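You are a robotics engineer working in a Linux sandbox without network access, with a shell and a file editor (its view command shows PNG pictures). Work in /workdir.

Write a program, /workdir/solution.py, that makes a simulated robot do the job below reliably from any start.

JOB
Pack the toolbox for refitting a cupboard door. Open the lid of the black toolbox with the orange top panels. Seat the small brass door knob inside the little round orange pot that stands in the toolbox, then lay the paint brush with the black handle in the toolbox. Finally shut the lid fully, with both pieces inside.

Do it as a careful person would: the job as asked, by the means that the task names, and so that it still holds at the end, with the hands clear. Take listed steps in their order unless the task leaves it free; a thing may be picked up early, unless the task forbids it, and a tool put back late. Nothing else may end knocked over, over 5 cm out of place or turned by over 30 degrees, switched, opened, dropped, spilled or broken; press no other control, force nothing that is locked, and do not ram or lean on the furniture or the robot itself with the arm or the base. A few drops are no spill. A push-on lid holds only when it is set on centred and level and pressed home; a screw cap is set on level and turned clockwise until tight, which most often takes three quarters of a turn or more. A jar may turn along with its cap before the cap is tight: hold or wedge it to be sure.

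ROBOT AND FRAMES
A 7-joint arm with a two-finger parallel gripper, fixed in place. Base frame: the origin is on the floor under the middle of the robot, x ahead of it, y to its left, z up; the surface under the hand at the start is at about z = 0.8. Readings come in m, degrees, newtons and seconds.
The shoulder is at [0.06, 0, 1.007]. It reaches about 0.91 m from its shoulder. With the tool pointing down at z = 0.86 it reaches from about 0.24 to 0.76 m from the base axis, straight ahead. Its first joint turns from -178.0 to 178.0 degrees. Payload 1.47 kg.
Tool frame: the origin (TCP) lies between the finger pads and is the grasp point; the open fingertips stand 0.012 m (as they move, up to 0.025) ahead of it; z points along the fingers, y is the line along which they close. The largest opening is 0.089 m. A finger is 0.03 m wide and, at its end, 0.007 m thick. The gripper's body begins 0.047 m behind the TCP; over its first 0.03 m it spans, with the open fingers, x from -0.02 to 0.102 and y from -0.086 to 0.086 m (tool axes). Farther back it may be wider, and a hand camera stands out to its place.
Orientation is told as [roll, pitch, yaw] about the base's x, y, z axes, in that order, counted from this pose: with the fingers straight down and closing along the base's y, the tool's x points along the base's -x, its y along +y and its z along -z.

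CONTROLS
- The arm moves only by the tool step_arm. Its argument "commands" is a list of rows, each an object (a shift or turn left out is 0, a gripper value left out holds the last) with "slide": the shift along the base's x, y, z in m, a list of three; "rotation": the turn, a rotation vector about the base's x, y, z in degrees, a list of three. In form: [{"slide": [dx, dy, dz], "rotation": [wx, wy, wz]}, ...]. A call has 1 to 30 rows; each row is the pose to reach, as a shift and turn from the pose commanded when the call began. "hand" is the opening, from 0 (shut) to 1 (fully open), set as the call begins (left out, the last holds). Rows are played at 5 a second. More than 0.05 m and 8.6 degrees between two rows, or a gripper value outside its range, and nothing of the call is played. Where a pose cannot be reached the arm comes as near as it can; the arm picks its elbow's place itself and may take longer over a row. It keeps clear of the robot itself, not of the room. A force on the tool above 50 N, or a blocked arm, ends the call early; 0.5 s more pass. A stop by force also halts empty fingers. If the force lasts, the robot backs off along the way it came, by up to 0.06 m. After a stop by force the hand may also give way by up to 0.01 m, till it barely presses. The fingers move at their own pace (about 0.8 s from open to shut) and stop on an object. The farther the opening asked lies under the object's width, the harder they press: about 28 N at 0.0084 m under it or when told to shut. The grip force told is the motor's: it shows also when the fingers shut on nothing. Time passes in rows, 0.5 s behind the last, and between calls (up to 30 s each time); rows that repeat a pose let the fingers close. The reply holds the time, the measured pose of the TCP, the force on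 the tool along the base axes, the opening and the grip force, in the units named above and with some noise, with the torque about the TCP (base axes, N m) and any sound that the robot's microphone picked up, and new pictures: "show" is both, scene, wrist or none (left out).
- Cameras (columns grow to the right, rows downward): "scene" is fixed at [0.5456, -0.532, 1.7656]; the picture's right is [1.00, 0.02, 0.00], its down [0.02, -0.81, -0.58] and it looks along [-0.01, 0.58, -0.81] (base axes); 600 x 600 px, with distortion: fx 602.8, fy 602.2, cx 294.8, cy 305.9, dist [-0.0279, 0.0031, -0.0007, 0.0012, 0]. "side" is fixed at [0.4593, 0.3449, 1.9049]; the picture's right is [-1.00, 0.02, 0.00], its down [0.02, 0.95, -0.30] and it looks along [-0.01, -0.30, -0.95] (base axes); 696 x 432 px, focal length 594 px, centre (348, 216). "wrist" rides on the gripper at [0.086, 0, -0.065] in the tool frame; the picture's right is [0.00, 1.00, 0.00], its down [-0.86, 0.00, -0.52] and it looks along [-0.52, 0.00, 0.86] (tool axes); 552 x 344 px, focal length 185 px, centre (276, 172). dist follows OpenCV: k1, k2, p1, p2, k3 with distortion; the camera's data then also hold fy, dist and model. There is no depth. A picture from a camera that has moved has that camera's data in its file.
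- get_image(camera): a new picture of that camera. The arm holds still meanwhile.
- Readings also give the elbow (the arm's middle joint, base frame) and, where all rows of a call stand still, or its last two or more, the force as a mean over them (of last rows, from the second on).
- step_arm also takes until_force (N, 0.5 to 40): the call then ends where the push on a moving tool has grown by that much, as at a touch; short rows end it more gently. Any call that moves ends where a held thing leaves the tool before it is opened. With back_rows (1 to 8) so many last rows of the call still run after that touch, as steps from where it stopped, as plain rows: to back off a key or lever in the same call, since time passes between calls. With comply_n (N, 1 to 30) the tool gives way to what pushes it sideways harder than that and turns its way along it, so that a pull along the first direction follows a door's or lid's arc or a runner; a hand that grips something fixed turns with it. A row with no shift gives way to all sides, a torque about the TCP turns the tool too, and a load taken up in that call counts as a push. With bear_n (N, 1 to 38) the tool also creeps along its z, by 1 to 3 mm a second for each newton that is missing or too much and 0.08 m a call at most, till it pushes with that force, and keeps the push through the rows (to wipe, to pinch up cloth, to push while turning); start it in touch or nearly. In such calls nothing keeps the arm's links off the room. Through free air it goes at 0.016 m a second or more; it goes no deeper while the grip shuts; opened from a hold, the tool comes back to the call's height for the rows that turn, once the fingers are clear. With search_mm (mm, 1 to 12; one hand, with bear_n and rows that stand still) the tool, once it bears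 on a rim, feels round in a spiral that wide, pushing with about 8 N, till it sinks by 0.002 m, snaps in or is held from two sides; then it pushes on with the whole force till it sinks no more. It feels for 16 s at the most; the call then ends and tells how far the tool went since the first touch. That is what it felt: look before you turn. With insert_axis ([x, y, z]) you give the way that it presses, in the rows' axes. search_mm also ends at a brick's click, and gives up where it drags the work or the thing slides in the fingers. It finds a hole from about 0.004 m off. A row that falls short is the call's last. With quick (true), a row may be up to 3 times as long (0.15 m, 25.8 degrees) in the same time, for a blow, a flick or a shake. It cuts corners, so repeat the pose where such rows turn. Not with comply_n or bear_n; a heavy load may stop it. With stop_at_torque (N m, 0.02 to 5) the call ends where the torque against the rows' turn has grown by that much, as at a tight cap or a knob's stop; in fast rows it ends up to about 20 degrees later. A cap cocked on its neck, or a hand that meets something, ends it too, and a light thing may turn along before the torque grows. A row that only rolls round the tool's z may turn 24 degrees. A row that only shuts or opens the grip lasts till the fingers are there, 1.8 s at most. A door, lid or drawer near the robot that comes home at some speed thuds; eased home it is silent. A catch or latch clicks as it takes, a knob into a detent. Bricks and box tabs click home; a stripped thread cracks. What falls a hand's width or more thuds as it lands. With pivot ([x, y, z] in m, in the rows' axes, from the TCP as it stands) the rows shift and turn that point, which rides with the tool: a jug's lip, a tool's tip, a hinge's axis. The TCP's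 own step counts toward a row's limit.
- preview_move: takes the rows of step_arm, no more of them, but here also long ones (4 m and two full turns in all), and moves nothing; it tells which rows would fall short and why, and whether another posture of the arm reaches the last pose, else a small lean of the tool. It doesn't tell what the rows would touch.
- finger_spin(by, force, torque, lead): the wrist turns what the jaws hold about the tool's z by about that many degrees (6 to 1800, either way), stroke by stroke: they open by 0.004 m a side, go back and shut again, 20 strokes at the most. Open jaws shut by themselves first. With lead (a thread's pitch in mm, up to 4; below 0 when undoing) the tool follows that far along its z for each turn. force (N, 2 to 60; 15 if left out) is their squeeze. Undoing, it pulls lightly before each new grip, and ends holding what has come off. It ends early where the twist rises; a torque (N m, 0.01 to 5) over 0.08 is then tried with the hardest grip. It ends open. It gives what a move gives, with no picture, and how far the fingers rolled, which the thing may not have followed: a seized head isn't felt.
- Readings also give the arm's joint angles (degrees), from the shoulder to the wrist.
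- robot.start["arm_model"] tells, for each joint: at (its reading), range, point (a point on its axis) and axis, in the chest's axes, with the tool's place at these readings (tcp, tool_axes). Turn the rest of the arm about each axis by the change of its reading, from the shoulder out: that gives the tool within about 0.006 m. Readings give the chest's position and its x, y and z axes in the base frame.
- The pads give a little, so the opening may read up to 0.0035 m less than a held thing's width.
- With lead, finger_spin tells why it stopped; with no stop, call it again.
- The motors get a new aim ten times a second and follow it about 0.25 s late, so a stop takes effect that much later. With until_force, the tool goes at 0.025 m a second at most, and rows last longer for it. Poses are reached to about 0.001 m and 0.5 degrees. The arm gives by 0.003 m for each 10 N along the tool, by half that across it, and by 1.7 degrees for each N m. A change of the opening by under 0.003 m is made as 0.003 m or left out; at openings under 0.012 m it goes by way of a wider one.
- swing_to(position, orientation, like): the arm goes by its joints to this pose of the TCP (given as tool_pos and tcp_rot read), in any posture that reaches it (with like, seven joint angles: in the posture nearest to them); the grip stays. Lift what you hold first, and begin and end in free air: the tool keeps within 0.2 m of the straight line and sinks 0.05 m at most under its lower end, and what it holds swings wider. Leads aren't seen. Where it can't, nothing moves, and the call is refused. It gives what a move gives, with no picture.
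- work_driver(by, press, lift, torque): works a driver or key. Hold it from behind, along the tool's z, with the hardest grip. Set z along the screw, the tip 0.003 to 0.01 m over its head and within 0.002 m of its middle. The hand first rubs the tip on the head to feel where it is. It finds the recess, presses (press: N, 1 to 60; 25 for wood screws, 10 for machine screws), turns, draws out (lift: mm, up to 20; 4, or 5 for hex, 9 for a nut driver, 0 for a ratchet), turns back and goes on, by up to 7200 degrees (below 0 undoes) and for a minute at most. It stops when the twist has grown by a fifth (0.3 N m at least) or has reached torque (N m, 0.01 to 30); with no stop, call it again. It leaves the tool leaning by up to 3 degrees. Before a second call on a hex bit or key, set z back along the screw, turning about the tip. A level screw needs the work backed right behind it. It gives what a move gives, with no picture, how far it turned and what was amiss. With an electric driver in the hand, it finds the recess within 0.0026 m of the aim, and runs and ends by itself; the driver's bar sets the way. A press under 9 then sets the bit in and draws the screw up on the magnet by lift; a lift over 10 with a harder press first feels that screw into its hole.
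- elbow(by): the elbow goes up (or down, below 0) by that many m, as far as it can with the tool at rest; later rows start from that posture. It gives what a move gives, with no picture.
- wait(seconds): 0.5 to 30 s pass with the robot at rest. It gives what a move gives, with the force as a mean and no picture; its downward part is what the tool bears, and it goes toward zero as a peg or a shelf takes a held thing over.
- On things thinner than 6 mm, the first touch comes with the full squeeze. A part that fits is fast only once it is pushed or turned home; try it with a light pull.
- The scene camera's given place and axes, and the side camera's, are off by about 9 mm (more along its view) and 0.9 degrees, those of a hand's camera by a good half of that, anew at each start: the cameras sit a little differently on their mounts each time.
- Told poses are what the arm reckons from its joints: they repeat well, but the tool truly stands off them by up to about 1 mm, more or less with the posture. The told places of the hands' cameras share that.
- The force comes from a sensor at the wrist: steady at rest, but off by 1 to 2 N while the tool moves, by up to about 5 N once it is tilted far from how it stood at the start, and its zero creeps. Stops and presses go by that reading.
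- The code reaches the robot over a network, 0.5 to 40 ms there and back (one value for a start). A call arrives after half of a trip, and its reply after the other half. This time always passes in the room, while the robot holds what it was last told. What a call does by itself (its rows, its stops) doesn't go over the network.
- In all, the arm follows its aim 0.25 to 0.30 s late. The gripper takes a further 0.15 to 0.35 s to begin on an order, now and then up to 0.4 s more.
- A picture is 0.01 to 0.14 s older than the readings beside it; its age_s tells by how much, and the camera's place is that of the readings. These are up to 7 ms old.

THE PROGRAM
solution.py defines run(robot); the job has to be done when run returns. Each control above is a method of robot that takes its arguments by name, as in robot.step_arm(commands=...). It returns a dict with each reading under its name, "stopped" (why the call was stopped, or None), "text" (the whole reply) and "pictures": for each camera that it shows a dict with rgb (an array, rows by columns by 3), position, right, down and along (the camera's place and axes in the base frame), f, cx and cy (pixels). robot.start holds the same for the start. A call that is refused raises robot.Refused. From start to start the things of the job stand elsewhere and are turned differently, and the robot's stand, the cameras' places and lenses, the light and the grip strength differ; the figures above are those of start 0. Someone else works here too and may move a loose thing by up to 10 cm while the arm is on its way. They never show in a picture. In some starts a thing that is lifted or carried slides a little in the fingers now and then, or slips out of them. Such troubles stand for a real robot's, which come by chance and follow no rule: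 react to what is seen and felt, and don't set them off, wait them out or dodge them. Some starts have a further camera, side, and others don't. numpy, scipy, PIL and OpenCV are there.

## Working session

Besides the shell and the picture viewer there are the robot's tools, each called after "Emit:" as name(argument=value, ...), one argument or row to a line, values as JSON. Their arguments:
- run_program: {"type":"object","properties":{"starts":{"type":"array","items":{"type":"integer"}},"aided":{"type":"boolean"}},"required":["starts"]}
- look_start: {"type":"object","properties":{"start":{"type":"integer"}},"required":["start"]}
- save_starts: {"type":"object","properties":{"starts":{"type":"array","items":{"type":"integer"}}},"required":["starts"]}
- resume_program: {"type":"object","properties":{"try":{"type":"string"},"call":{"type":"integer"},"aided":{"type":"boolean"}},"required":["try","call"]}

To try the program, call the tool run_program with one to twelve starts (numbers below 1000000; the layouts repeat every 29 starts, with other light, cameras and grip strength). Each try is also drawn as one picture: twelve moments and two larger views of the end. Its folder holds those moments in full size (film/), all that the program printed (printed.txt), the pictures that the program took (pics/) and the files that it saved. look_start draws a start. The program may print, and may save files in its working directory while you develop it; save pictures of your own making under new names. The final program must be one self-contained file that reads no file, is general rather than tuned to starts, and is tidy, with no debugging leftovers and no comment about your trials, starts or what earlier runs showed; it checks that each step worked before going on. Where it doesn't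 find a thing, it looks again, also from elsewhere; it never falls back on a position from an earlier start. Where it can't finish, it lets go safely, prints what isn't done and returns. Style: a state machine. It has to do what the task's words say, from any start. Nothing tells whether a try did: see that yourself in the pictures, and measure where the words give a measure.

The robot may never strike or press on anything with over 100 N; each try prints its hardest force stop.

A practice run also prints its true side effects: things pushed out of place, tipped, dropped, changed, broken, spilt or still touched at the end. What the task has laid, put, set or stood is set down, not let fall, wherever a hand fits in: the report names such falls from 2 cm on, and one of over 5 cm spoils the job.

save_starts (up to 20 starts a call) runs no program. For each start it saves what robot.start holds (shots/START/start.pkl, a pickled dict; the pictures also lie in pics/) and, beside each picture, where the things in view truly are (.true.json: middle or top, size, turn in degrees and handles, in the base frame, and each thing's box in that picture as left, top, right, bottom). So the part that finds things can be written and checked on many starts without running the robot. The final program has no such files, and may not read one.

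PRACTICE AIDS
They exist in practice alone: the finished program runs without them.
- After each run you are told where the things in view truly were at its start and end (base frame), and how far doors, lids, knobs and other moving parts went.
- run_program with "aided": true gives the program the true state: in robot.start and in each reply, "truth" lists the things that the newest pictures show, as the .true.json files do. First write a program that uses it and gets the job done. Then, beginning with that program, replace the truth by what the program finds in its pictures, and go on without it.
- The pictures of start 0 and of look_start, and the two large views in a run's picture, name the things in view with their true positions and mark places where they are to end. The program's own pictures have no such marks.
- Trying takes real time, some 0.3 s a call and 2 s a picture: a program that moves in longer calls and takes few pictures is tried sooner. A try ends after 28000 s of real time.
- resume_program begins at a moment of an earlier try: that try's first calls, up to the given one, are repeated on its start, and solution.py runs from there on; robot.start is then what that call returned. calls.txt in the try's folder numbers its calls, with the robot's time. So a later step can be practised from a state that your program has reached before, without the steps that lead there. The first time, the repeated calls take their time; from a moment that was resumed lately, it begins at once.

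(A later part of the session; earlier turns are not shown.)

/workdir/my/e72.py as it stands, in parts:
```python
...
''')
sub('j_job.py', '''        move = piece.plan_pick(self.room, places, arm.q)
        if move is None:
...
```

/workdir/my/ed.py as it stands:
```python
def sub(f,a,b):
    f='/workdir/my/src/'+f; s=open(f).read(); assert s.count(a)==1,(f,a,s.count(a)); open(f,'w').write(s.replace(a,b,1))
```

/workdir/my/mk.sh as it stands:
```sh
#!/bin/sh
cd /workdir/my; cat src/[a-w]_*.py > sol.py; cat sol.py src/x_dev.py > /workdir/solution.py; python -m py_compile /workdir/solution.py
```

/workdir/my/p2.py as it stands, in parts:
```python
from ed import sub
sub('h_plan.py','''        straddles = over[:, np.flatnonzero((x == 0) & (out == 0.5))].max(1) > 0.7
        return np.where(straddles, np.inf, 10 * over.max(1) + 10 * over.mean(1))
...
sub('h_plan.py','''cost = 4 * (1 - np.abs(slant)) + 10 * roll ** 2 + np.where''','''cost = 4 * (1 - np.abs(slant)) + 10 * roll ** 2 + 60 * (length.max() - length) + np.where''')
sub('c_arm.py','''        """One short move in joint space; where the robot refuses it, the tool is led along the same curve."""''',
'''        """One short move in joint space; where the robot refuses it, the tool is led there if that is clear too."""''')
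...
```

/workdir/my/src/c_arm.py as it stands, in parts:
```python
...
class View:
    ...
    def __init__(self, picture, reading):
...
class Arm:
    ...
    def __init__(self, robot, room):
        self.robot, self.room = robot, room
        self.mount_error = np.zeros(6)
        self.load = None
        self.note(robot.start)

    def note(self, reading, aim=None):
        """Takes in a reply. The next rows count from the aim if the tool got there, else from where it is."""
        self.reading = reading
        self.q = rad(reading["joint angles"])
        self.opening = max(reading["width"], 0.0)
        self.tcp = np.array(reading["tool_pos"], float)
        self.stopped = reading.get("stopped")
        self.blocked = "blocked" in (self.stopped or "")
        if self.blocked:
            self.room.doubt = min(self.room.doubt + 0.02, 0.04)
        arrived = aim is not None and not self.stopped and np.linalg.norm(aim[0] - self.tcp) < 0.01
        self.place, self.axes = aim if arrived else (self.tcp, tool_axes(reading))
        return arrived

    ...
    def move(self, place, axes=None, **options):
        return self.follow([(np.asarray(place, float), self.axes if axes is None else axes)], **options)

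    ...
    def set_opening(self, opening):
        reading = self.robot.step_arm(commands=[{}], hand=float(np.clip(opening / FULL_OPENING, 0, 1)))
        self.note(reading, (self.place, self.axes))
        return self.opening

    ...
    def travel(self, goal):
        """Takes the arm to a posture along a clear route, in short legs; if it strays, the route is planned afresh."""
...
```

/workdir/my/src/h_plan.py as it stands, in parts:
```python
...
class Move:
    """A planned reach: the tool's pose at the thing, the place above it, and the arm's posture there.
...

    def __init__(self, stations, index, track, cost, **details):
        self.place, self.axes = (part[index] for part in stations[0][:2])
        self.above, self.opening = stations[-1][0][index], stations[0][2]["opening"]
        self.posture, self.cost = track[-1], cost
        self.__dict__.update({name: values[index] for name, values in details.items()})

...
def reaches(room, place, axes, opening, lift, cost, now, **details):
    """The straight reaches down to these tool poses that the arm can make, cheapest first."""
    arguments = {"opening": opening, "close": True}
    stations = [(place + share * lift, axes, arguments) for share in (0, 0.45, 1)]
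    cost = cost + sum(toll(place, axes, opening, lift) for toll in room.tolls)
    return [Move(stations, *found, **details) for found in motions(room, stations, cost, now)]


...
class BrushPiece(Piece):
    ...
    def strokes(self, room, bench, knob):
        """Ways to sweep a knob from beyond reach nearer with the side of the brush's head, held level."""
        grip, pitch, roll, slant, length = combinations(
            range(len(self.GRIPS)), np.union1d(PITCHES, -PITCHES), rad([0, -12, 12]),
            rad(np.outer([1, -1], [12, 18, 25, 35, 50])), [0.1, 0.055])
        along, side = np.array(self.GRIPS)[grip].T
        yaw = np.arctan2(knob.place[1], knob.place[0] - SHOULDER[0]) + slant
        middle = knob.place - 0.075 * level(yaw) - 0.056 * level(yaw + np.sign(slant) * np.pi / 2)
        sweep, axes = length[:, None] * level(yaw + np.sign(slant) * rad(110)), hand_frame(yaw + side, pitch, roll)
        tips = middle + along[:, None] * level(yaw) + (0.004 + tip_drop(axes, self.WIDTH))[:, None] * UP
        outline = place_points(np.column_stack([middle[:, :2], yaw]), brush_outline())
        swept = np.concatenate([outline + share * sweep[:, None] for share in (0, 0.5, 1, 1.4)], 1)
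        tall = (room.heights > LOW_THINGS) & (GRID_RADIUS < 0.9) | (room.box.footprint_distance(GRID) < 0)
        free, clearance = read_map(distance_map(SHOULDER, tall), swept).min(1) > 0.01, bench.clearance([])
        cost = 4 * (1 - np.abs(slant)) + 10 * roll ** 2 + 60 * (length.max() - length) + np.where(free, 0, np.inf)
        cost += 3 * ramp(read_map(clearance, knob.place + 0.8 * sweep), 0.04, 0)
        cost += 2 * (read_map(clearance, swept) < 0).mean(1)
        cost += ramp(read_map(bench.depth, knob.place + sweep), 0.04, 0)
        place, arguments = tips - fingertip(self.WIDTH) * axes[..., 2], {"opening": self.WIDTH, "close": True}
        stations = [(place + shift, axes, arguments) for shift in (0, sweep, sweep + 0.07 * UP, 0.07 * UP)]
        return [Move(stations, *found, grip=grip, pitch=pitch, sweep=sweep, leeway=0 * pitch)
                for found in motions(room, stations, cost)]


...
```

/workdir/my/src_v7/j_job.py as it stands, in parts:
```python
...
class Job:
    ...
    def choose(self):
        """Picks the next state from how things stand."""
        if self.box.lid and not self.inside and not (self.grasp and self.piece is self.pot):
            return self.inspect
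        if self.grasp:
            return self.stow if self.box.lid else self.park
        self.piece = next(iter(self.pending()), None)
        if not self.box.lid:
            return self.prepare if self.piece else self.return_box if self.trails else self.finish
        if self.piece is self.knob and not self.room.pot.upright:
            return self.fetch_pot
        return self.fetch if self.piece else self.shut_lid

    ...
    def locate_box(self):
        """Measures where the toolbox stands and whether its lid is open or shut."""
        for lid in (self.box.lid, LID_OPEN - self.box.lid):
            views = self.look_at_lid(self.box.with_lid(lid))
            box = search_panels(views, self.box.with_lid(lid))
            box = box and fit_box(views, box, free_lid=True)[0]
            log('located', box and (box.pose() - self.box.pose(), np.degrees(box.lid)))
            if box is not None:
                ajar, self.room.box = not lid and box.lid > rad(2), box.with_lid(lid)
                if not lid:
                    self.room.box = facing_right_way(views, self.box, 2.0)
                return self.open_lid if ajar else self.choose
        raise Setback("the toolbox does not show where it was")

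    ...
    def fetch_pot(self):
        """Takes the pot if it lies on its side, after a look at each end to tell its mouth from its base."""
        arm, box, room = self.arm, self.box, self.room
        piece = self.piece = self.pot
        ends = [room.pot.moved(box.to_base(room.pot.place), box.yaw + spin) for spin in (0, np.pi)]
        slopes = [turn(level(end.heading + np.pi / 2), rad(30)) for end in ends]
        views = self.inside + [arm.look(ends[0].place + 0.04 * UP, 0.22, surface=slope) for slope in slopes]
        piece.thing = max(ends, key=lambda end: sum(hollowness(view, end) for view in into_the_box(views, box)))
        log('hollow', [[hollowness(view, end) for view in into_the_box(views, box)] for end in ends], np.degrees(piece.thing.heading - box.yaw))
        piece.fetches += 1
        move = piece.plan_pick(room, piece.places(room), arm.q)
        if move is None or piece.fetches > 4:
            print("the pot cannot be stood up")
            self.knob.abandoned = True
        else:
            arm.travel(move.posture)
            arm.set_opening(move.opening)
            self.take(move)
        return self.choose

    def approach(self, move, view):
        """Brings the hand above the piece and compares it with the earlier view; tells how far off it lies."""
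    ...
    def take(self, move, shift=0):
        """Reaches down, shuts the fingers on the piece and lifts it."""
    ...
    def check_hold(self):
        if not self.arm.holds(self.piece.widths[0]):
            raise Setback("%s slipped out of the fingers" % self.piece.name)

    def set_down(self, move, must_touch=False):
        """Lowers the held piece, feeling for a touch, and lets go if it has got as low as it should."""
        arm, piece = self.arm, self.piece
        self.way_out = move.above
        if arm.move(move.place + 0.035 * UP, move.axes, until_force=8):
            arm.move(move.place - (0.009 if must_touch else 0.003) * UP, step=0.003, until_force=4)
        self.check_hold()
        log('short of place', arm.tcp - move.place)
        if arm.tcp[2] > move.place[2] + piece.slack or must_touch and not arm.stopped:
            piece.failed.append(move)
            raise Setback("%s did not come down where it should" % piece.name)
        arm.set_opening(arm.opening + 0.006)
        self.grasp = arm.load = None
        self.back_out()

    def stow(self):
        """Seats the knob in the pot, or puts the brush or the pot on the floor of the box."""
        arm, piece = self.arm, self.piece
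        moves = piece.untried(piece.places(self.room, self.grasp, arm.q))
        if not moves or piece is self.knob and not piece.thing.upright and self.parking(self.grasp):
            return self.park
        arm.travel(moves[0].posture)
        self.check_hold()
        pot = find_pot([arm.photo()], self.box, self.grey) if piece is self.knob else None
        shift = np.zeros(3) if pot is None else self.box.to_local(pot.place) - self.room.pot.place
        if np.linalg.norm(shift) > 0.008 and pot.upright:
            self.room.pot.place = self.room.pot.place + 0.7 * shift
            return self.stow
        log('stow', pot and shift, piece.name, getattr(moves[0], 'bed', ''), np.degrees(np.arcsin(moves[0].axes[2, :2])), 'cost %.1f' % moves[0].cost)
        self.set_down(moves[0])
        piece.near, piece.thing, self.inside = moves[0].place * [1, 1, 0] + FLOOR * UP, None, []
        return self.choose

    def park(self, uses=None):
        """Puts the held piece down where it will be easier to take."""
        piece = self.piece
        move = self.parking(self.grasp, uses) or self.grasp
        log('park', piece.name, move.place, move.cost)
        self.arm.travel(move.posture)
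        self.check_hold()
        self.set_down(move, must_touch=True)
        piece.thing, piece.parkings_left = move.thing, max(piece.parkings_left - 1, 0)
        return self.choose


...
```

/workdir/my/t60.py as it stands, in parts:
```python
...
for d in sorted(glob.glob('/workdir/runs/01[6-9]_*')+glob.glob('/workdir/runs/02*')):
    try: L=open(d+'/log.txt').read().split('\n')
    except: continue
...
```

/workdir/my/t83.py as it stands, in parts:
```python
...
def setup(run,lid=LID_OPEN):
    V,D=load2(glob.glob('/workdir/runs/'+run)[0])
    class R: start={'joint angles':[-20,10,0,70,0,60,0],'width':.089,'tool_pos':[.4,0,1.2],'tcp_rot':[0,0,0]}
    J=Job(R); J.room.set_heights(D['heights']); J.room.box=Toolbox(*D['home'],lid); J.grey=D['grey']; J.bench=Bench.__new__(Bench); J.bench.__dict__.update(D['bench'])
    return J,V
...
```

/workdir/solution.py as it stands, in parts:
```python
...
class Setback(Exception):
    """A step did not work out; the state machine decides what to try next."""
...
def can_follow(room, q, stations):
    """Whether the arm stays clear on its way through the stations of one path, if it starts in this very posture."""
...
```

```bash
cd /workdir/my; cat > p3.py <<'E'
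from ed import sub
sub('h_plan.py','''    def __init__(self, stations, index, track, cost, **details):
        self.place, self.axes = (part[index] for part in stations[0][:2])
        self.above, self.opening = stations[-1][0][index], stations[0][2]["opening"]
        self.posture, self.cost = track[-1], cost
''','''    def __init__(self, room, stations, index, track, cost, **details):
        self.stations = [(place[index, None], axes[index, None], arguments) for place, axes, arguments in stations[::-1]]
        self.place, self.axes = (part[index] for part in stations[0][:2])
        self.above, self.opening = stations[-1][0][index], stations[0][2]["opening"]
        self.room, self.posture, self.cost = room, track[-1], cost
''')
sub('h_plan.py','[Move(stations, *found, **details)','[Move(room, stations, *found, **details)')
sub('h_plan.py','[Move(stations, *found, grip=grip','[Move(room, stations, *found, grip=grip')
sub('j_job.py','''            arm.travel(move.posture)
            arm.set_opening(move.opening)
            self.take(move)
        return self.choose

''','''            self.hover(move)
            arm.set_opening(move.opening)
            self.take(move)
        return self.choose

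    def hover(self, move):
        """Brings the hand above a move's place, and checks that the arm can go down from the posture that it took."""
        self.arm.travel(move.posture)
        if not can_follow(move.room, self.arm.q, move.stations):
            self.piece.failed.append(move)
            raise Setback("the arm would not stay clear on its way down")

''')
sub('j_job.py','''        arm.travel(move.posture)
        arm.set_opening(move.opening)
        shift''','''        self.hover(move)
        arm.set_opening(move.opening)
        shift''')
sub('j_job.py','''        arm.travel(moves[0].posture)
''','''        self.hover(moves[0])
''')
sub('j_job.py','''        self.arm.travel(move.posture)
        self.check_hold()
        self.set_down(move, must_touch=True)''','''        self.hover(move)
        self.check_hold()
        self.set_down(move, must_touch=True)''')
sub('j_job.py','(0.009 if must_touch else 0.003)','(0.018 if must_touch else 0.003)')
sub('j_job.py','''        """Picks the next state from how things stand."""
''','''        """Picks the next state from how things stand."""
        if self.arm.knocked:
            return self.locate_box
''')
sub('j_job.py','''        """Measures where the toolbox stands and whether its lid is open or shut."""
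''','''        """Measures where the toolbox stands and whether its lid is open or shut."""
        self.arm.knocked, self.inside = False, []
''')
sub('c_arm.py','''        self.load = None
        self.note''','''        self.load, self.knocked = None, False
        self.note''')
sub('c_arm.py','''            self.room.doubt = min(self.room.doubt + 0.02, 0.04)
''','''            self.knocked, self.room.doubt = True, min(self.room.doubt + 0.02, 0.04)
''')
E
PYTHONPATH=. python p3.py; ./mk.sh; cp final_v6.py /workdir/solution.py; python t83.py | head -3; grep -n "inside" src/j_job.py
```

```text
0.23583126068115234
126 0
cost 10.7 0.044 [0.1, 2.9] pitch 20 roll 0 across 0.26 -0.021
17:        self.inside, self.trails, self.visits = [], [], Counter()
54:        if self.box.lid and not self.inside and not (self.grasp and self.piece is self.pot):
72:        self.inside = []
125:        self.arm.knocked, self.inside = False, []
159:        self.inside = views
338:        self.inside = []
408:        views = self.inside + [arm.look(ends[0].place + 0.04 * UP, 0.22, surface=slope) for slope in slopes]
489:        piece.near, piece.thing, self.inside = moves[0].place * [1, 1, 0] + FLOOR * UP, None, []
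```

```bash
cd /workdir/my; ./mk.sh; sed 's/^MODE=.*/MODE=0.7/' hook3.py >> /workdir/solution.py; python -m py_compile /workdir/solution.py
```

```text
(no output)
```

Emit:
run_program(
  starts=[437,474,475,479,482,483,484,487],
  aided=true,
)

```text
start 437: the program ran to its end; ended at 610 s after 395 calls; force stops 0; side effects: none; picture: runs/042_start437/film.png
truly, at the start (base frame, m): toolbox lid middle [0.543, -0.102, 0.935], turned to -0.0 degrees (shut 0.0, open 105.0); cupboard knob middle [0.741, 0.47, 0.817], turned -3.0 degrees; back box middle [0.664, -0.075, 0.836], turned -23.0 degrees; paint brush middle [0.459, 0.345, 0.808], turned -178.0 degrees; toolbox middle [0.543, -0.102, 0.857], turned -5.0 degrees; paint brush middle [0.449, 0.28, 0.808], turned 177.0 degrees; paper strip middle [0.47, 0.307, 0.8], its own corners [[0.64, 0.239, 0.8], [0.64, 0.374, 0.8], [0.3, 0.375, 0.8], [0.3, 0.24, 0.8]], 100% lying open; paint kettle middle [0.38, 0.483, 0.843], turned 90.0 degrees
truly, at the end (base frame, m): toolbox lid middle [0.564, -0.108, 0.935], turned to -0.0 degrees (shut 0.0, open 105.0); cupboard knob middle [0.681, -0.07, 0.827], turned 42.0 degrees; paint brush middle [0.533, -0.116, 0.814], turned 159.0 degrees; toolbox middle [0.564, -0.107, 0.857], turned -6.0 degrees
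truly, parts that move: toolbox lid turns from 0 (shut) to 105 (open) degrees: -0 at the start, -0 to 105 on the way, -0 at the end; ultrasonic bath start button slides from 0 (shut) to 4 (open) mm: -0 at the start, -0 to -0 on the way, -0 at the end; fourth black table door turns from 0 (shut) to 110 (open) degrees: 0 at the start, 0 to 0 on the way, 0 at the end
fetch: the knob slipped out of the fingers
stow: the arm was stopped on its way: the held thing left the tool; the commanded pose is now the measured one
park: the arm was stopped on its way: the held thing left the tool; the commanded pose is now the measured one
fetch: the brush slipped out of the fingers
shut_lid: the arm was stopped on its way: the arm was blocked (forearm on something outside); the commanded pose is now the measured one
The toolbox is packed and shut.
1213 s real, 610 sim

start 474: the program ran to its end; ended at 350 s after 233 calls; force stops 0; side effects: none; picture: runs/042_start474/film.png
truly, at the start (base frame, m): toolbox lid middle [0.43, 0.33, 0.935], turned to -0.0 degrees (shut 0.0, open 105.0); cupboard knob middle [0.863, -0.028, 0.817], turned -139.0 degrees; paint brush middle [0.805, 0.308, 0.808], turned 94.0 degrees; toolbox middle [0.43, 0.33, 0.857], turned 78.0 degrees
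truly, at the end (base frame, m): toolbox lid middle [0.43, 0.33, 0.935], turned to -0.0 degrees (shut 0.0, open 105.0); cupboard knob middle [0.458, 0.451, 0.827], turned -61.0 degrees; paint brush middle [0.467, 0.296, 0.814], turned -94.0 degrees; toolbox middle [0.43, 0.33, 0.857], turned 78.0 degrees; ultrasonic bath start button middle [0.48, 0.037, 0.881], slid to -0.0 (shut 0.0, open 0.004); ultrasonic bath middle [0.47, -0.045, 0.855], turned 90.0 degrees
truly, parts that move: toolbox lid turns from 0 (shut) to 105 (open) degrees: -0 at the start, -0 to 105 on the way, -0 at the end; ultrasonic bath start button slides from 0 (shut) to 4 (open) mm: -0 at the start, -0 to -0 on the way, -0 at the end; fuse tester switch turns from 0 (shut) to 56 (open) degrees: -0 at the start, -0 to -0 on the way, -0 at the end; hot air station switch turns from 0 (shut) to 56 (open) degrees: -0 at the start, -0 to -0 on the way, -0 at the end; hot air station heat dial turns from 0 (shut) to 180 (open) degrees: 0 at the start, 0 to 0 on the way, 0 at the end; tag printer lid turns from 0 (shut) to 100 (open) degrees: -0 at the start, -0 to -0 on the way, -0 at the end; tag printer print button slides from 0 (shut) to 4 (open) mm: -0 at the start, -0 to -0 on the way, -0 at the end
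fetch: the fingers did not get hold of the knob
HOOK inside
fetch: the knob slipped out of the fingers
The toolbox is packed and shut.
696 s real, 350 sim

start 475: the program ran to its end; ended at 442 s after 265 calls; force stops 0; side effects: none; picture: runs/042_start475/film.png
truly, at the start (base frame, m): toolbox lid middle [0.455, 0.173, 0.935], turned to -0.0 degrees (shut 0.0, open 105.0); cupboard knob middle [0.914, -0.182, 0.817], turned -31.0 degrees; paint brush middle [0.804, 0.306, 0.808], turned -89.0 degrees; toolbox middle [0.455, 0.173, 0.857], turned 111.0 degrees; ultrasonic bath start button middle [0.48, -0.163, 0.881], slid to -0.0 (shut 0.0, open 0.004)
truly, at the end (base frame, m): toolbox lid middle [0.455, 0.173, 0.935], turned to -0.0 degrees (shut 0.0, open 105.0); cupboard knob middle [0.416, 0.289, 0.827], turned -73.0 degrees; paint brush middle [0.418, 0.134, 0.814], turned -77.0 degrees; toolbox middle [0.455, 0.173, 0.857], turned 111.0 degrees
truly, parts that move: toolbox lid turns from 0 (shut) to 105 (open) degrees: -0 at the start, -0 to 105 on the way, -0 at the end; ultrasonic bath start button slides from 0 (shut) to 4 (open) mm: -0 at the start, -0 to -0 on the way, -0 at the end; hot air station switch turns from 0 (shut) to 56 (open) degrees: -0 at the start, -0 to -0 on the way, -0 at the end; hot air station heat dial turns from 0 (shut) to 180 (open) degrees: 0 at the start, 0 to 0 on the way, 0 at the end; fuse tester switch turns from 0 (shut) to 56 (open) degrees: -0 at the start, -0 to -0 on the way, -0 at the end
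HOOK outside
fetch: the knob slipped out of the fingers
fetch: the brush is not where it was
The toolbox is packed and shut.
937 s real, 442 sim

start 479: the program ran to its end; ended at 239 s after 161 calls; force stops 0; side effects: none; picture: runs/042_start479/film.png
truly, at the start (base frame, m): toolbox lid middle [0.364, -0.314, 0.935], turned to -0.0 degrees (shut 0.0, open 105.0); cupboard knob middle [0.787, -0.238, 0.817], turned -3.0 degrees; paint brush middle [0.569, -0.08, 0.808], turned 137.0 degrees; toolbox middle [0.364, -0.315, 0.857], turned 162.0 degrees
truly, at the end (base frame, m): toolbox lid middle [0.364, -0.314, 0.935], turned to -0.0 degrees (shut 0.0, open 105.0); cupboard knob middle [0.248, -0.271, 0.827], turned -151.0 degrees; paint brush middle [0.426, -0.285, 0.814], turned -11.0 degrees; toolbox middle [0.364, -0.315, 0.857], turned 162.0 degrees; paint brush middle [0.515, -0.12, 0.808], turned 132.0 degrees
truly, parts that move: toolbox lid turns from 0 (shut) to 105 (open) degrees: -0 at the start, -0 to 105 on the way, -0 at the end; ultrasonic bath start button slides from 0 (shut) to 4 (open) mm: -0 at the start, -0 to -0 on the way, -0 at the end
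The toolbox is packed and shut.
490 s real, 239 sim

start 482: the program ran to its end; ended at 556 s after 355 calls; force stops 0; side effects: none; picture: runs/042_start482/film.png
truly, at the start (base frame, m): toolbox lid middle [0.438, 0.185, 0.935], turned to -0.0 degrees (shut 0.0, open 105.0); cupboard knob middle [0.815, -0.212, 0.817], turned -126.0 degrees; paint brush middle [0.795, 0.191, 0.808], turned 92.0 degrees; toolbox middle [0.438, 0.185, 0.857], turned 126.0 degrees
truly, at the end (base frame, m): toolbox lid middle [0.434, 0.193, 0.935], turned to -0.0 degrees (shut 0.0, open 105.0); cupboard knob middle [0.36, 0.298, 0.827], turned 73.0 degrees; paint brush middle [0.485, 0.202, 0.814], turned -47.0 degrees; toolbox middle [0.433, 0.193, 0.857], turned 126.0 degrees
truly, parts that move: toolbox lid turns from 0 (shut) to 105 (open) degrees: -0 at the start, -0 to 105 on the way, -0 at the end; ultrasonic bath start button slides from 0 (shut) to 4 (open) mm: -0 at the start, -0 to -0 on the way, -0 at the end; hot air station switch turns from 0 (shut) to 56 (open) degrees: -0 at the start, -0 to -0 on the way, -0 at the end; hot air station heat dial turns from 0 (shut) to 180 (open) degrees: 0 at the start, 0 to 0 on the way, 0 at the end; fuse tester switch turns from 0 (shut) to 56 (open) degrees: -0 at the start, -0 to -0 on the way, -0 at the end
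fetch: the fingers did not get hold of the knob
HOOK inside
fetch: the knob slipped out of the fingers
fetch: the brush slipped out of the fingers
fetch: the brush slipped out of the fingers
The toolbox is packed and shut.
1124 s real, 556 sim

start 483: the program ran to its end; ended at 411 s after 251 calls; force stops 0; side effects: none; picture: runs/042_start483/film.png
truly, at the start (base frame, m): toolbox lid middle [0.513, 0.119, 0.935], turned to -0.0 degrees (shut 0.0, open 105.0); cupboard knob middle [0.819, -0.157, 0.817], turned -163.0 degrees; paint brush middle [0.799, 0.287, 0.808], turned -85.0 degrees; toolbox middle [0.513, 0.119, 0.857], turned 84.0 degrees; ultrasonic bath plug middle [0.292, -0.32, 0.93], turned 90.0 degrees; ultrasonic bath start button middle [0.48, -0.163, 0.881], slid to -0.0 (shut 0.0, open 0.004); ultrasonic bath middle [0.47, -0.245, 0.855], turned 90.0 degrees; ultrasonic bath cord middle [0.343, -0.308, 0.827]
truly, at the end (base frame, m): toolbox lid middle [0.513, 0.119, 0.935], turned to -0.0 degrees (shut 0.0, open 105.0); cupboard knob middle [0.522, 0.242, 0.827], turned -28.0 degrees; paint brush middle [0.457, 0.102, 0.814], turned 84.0 degrees; toolbox middle [0.513, 0.119, 0.857], turned 84.0 degrees; ultrasonic bath start button middle [0.48, -0.163, 0.881], slid to -0.0 (shut 0.0, open 0.004); ultrasonic bath middle [0.47, -0.245, 0.855], turned 90.0 degrees; paint brush middle [0.73, 0.201, 0.808], turned 87.0 degrees
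truly, parts that move: toolbox lid turns from 0 (shut) to 105 (open) degrees: -0 at the start, -0 to 105 on the way, -0 at the end; ultrasonic bath start button slides from 0 (shut) to 4 (open) mm: -0 at the start, -0 to -0 on the way, -0 at the end; fuse tester switch turns from 0 (shut) to 56 (open) degrees: -0 at the start, -0 to -0 on the way, -0 at the end; hot air station switch turns from 0 (shut) to 56 (open) degrees: -0 at the start, -0 to -0 on the way, -0 at the end; hot air station heat dial turns from 0 (shut) to 180 (open) degrees: 0 at the start, 0 to 0 on the way, 0 at the end
HOOK outside
fetch: the knob slipped out of the fingers
The toolbox is packed and shut.
896 s real, 411 sim

start 484: the program ran to its end; ended at 460 s after 298 calls; force stops 0; side effects: none; picture: runs/042_start484/film.png
truly, at the start (base frame, m): toolbox lid middle [0.321, -0.356, 0.935], turned to -0.0 degrees (shut 0.0, open 105.0); cupboard knob middle [0.894, -0.178, 0.817], turned -130.0 degrees; paint brush middle [0.569, -0.08, 0.808], turned 137.0 degrees; toolbox middle [0.32, -0.356, 0.857], turned 119.0 degrees; paint brush middle [0.515, -0.12, 0.808], turned 132.0 degrees
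truly, at the end (base frame, m): toolbox lid middle [0.32, -0.356, 0.935], turned to -0.0 degrees (shut 0.0, open 105.0); cupboard knob middle [0.259, -0.248, 0.827], turned 15.0 degrees; paint brush middle [0.302, -0.423, 0.814], turned -69.0 degrees; toolbox middle [0.32, -0.356, 0.857], turned 119.0 degrees; paint brush middle [0.515, -0.12, 0.808], turned 132.0 degrees; paper strip middle [0.549, -0.115, 0.8], its own corners [[0.622, -0.283, 0.8], [0.717, -0.188, 0.8], [0.477, 0.052, 0.8], [0.381, -0.043, 0.8]], 100% lying open
truly, parts that move: toolbox lid turns from 0 (shut) to 105 (open) degrees: -0 at the start, -0 to 105 on the way, -0 at the end; ultrasonic bath start button slides from 0 (shut) to 4 (open) mm: -0 at the start, -0 to -0 on the way, -0 at the end
fetch: the fingers did not get hold of the knob
rake: the brush is not where it was
The toolbox is packed and shut.
920 s real, 460 sim

start 487: the program ran to its end; ended at 493 s after 324 calls; force stops 0; side effects: none; picture: runs/042_start487/film.png
truly, at the start (base frame, m): toolbox lid middle [0.45, 0.17, 0.935], turned to -0.0 degrees (shut 0.0, open 105.0); cupboard knob middle [0.84, -0.208, 0.817], turned 32.0 degrees; paint brush middle [0.795, 0.191, 0.808], turned 92.0 degrees; toolbox middle [0.45, 0.17, 0.857], turned -45.0 degrees; ultrasonic bath plug middle [0.292, -0.32, 0.93], turned 90.0 degrees; ultrasonic bath start button middle [0.48, -0.163, 0.881], slid to -0.0 (shut 0.0, open 0.004)
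truly, at the end (base frame, m): toolbox lid middle [0.451, 0.17, 0.935], turned to -0.0 degrees (shut 0.0, open 105.0); cupboard knob middle [0.539, 0.078, 0.827], turned 91.0 degrees; paint brush middle [0.429, 0.269, 0.814], turned 129.0 degrees; toolbox middle [0.451, 0.17, 0.857], turned -44.0 degrees; ultrasonic bath start button middle [0.48, -0.163, 0.881], slid to -0.0 (shut 0.0, open 0.004)
truly, parts that move: toolbox lid turns from 0 (shut) to 105 (open) degrees: -0 at the start, -0 to 105 on the way, -0 at the end; ultrasonic bath start button slides from 0 (shut) to 4 (open) mm: -0 at the start, -0 to -0 on the way, -0 at the end; fuse tester switch turns from 0 (shut) to 56 (open) degrees: -0 at the start, -0 to -0 on the way, -0 at the end; hot air station switch turns from 0 (shut) to 56 (open) degrees: -0 at the start, -0 to -0 on the way, -0 at the end; hot air station heat dial turns from 0 (shut) to 180 (open) degrees: 0 at the start, 0 to 0 on the way, 0 at the end
HOOK outside
fetch: the knob slipped out of the fingers
The toolbox is packed and shut.
1027 s real, 493 sim
```

```bash
cd /workdir/my; cp final_v6.py /workdir/solution.py; grep -H "^refused\|  leg \|blocked\|stay clear\|planned way" /workdir/runs/042_*/log.txt | sed 's#/workdir/runs/##; s#/log.txt##' | cut -c1-210; grep -B8 -A10 "forearm" /workdir/runs/042_start437/log.txt | cut -c1-150 | head -40; grep "located" /workdir/runs/042_start437/log.txt /workdir/runs/042_start482/log.txt | cut -c15-140
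```

```text
042_start437:  #353 t548 swing_to 0 {} [0.589 0.172 1.042] w0.0266 F [ 0.  -1.   0.1] the arm was blocked (forearm on something outside); the commanded pose is now the measured one
042_start437:    leg 0.102 [57.0, 66.0, -35.0, 60.0, -56.0, 123.0, 22.0] [-24.0, -3.0, 50.0, -2.0, -35.0, 20.0, 6.0]
042_start474:  #118 t162 step_arm 1 {'hand': 0.0} [ 0.922 -0.006  0.841] w0.0303 F [ 0.4  0.2 -0.8] stopped in row 1: the arm was blocked (upper arm on something outside); the commanded pose is now the measured
042_start474:refused [103.3, 43.6, 1.7, 61.8, -57.7, 138.8, -92.3] [108.3, 53.7, 0.0, 55.8, -59.9, 138.4, -107.3]
042_start482:refused [-0.2, -58.7, -35.0, 130.5, -133.6, -35.1, -4.8] [-3.1, -71.3, -40.7, 135.8, -161.5, -55.0, 23.7]
042_start482:    leg 0.072 [-3.0, -71.0, -41.0, 136.0, -162.0, -55.0, 24.0] [-12.0, 10.0, -3.0, 2.0, 14.0, -5.0, -18.0]
042_start483:refused [81.5, 12.5, 7.4, 123.2, -49.2, 118.5, 74.5] [86.0, 20.0, 1.9, 143.7, -60.1, 129.6, 93.5]
042_start484:refused [-121.7, 62.6, 27.2, 47.0, 50.2, 125.9, -11.8] [-120.5, 71.9, 35.6, 48.3, 50.9, 138.4, -20.6]
  #337 t527 step_arm 5 {} [ 0.55  -0.126  0.977] w0.0259 F [-0.2  0.1 -0.4] 
STATE inspect
  #342 t534 step_arm 1 {'hand': 1.0} [ 0.486 -0.158  1.02 ] w0.0889 F [-0.1  0.4  0.2] 
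  #343 photo 66
  #346 photo 67
pot [0.116 0.045 0.806] True share 1.0 brush True
STATE shut_lid
  #347 t540 step_arm 1 {'hand': 0.303} [ 0.601 -0.175  1.02 ] w0.0266 F [-0.2  0.3 -0.1] 
  #353 t548 swing_to 0 {} [0.589 0.172 1.042] w0.0266 F [ 0.  -1.   0.1] the arm was blocked (forearm on something outside); the commanded pose is now
STATE locate_box
  #356 t553 step_arm 1 {'hand': 1.0} [0.522 0.266 1.068] w0.0886 F [-0.2 -1.1 -0.1] 
  #357 photo 68
  #360 photo 69
located (array([ 0.003, -0.004, -0.007]), np.float64(105.76456409836298))
STATE inspect
  #367 photo 70
  #370 photo 71
pot [0.115 0.048 0.806] True share 1.0 brush True
STATE shut_lid
042_start437/log.txt:located (array([0.   , 0.   , 0.001]), np.float64(0.027083511632932405))
042_start437/log.txt:located (array([-0.,  0.,  0.]), np.float64(-0.07265094535032257))
042_start437/log.txt:located (array([ 0.003, -0.004, -0.007]), np.float64(105.76456409836298))
042_start437/log.txt:located (array([ 0.018, -0.002, -0.009]), np.float64(-0.05003473593201963))
042_start482/log.txt:located (array([-0.004,  0.008, -0.007]), np.float64(-0.02836190104446978))
042_start482/log.txt:located (array([-0.,  0., -0.]), np.float64(0.045701128887472665))
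042_start482/log.txt:located (array([ 0.   , -0.   ,  0.001]), np.float64(-0.07878608841869128))
```

```bash
cd /workdir/my; ls; wc -l src/*; grep -n "LONGEST_LEG" -n src/*.py
```

```text
__pycache__
armov.py
bad_loop.txt
bench.pkl
build.sh
c60.pkl
cal.pkl
cs.py
dat.py
dry.py
e1.py
e2.py
e3.py
e4.py
e5.py
e6.py
e7.py
e70.py
e71.py
e72.py
e73.py
e8.py
e80.py
e81.py
e9.py
ed.py
exp1.py
final.py
final_v6.py
fit0.py
hook.py
hook2.py
hook3.py
inside.txt
kin.py
kin0.py
lay.py
lg.sh
lib.py
lint.py
m0.png
m1.png
m1.py
m2.png
mk.sh
mkfinal.sh
mkset.py
p1.py
p2.py
p3.py
ph.sh
rp.py
sh.py
sheet.py
sol.py
sol_v2.py
src
src_v1
src_v2
src_v3
src_v4
src_v5
src_v6
src_v7
st.pkl
st.py
stub.py
stub0.py
sw.pkl
sw.py
t1.py
t10.py
t11.py
t12.py
t13.py
t14.py
t15.py
t16.py
t17.py
t18.py
t19.py
t2.py
t20.py
t21.py
t22.py
t23.py
t24.py
t25.py
t26.py
t27.py
t28.py
t3.py
t30.py
t31.py
t32.py
t33.py
t34.py
t35.py
t36.py
t37.py
t38.py
t39.py
t4.py
t40.py
t41.py
t42.py
t43.py
t44.py
t45.py
t46.py
t47.py
t48.py
t49.py
t5.py
t50.py
t51.py
t52.py
t53.py
t54.py
t55.py
t56.py
t57.py
t58.py
t59.py
t6.py
t60.py
t61.py
t62.py
t63.py
t64.py
t7.py
t70.py
t71.py
t72.py
t73.py
t74.py
t8.py
t80.py
t81.py
t82.py
t83.py
t84.py
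t85.py
t9.py
tab.pkl
truth.py
v.png
v1.png
v2.png
x17.pkl
   227 src/a_head.py
   276 src/b_world.py
   205 src/c_arm.py
   146 src/d_box.py
   143 src/e_room.py
   312 src/f_things.py
   402 src/h_plan.py
   505 src/j_job.py
    42 src/x_dev.py
  2258 total
src/c_arm.py:65:LONGEST_LEG = rad([28, 14, 18, 22, 25, 22, 45])
src/c_arm.py:164:                count = int(np.max(np.abs(point - last) / LONGEST_LEG)) + 1
```

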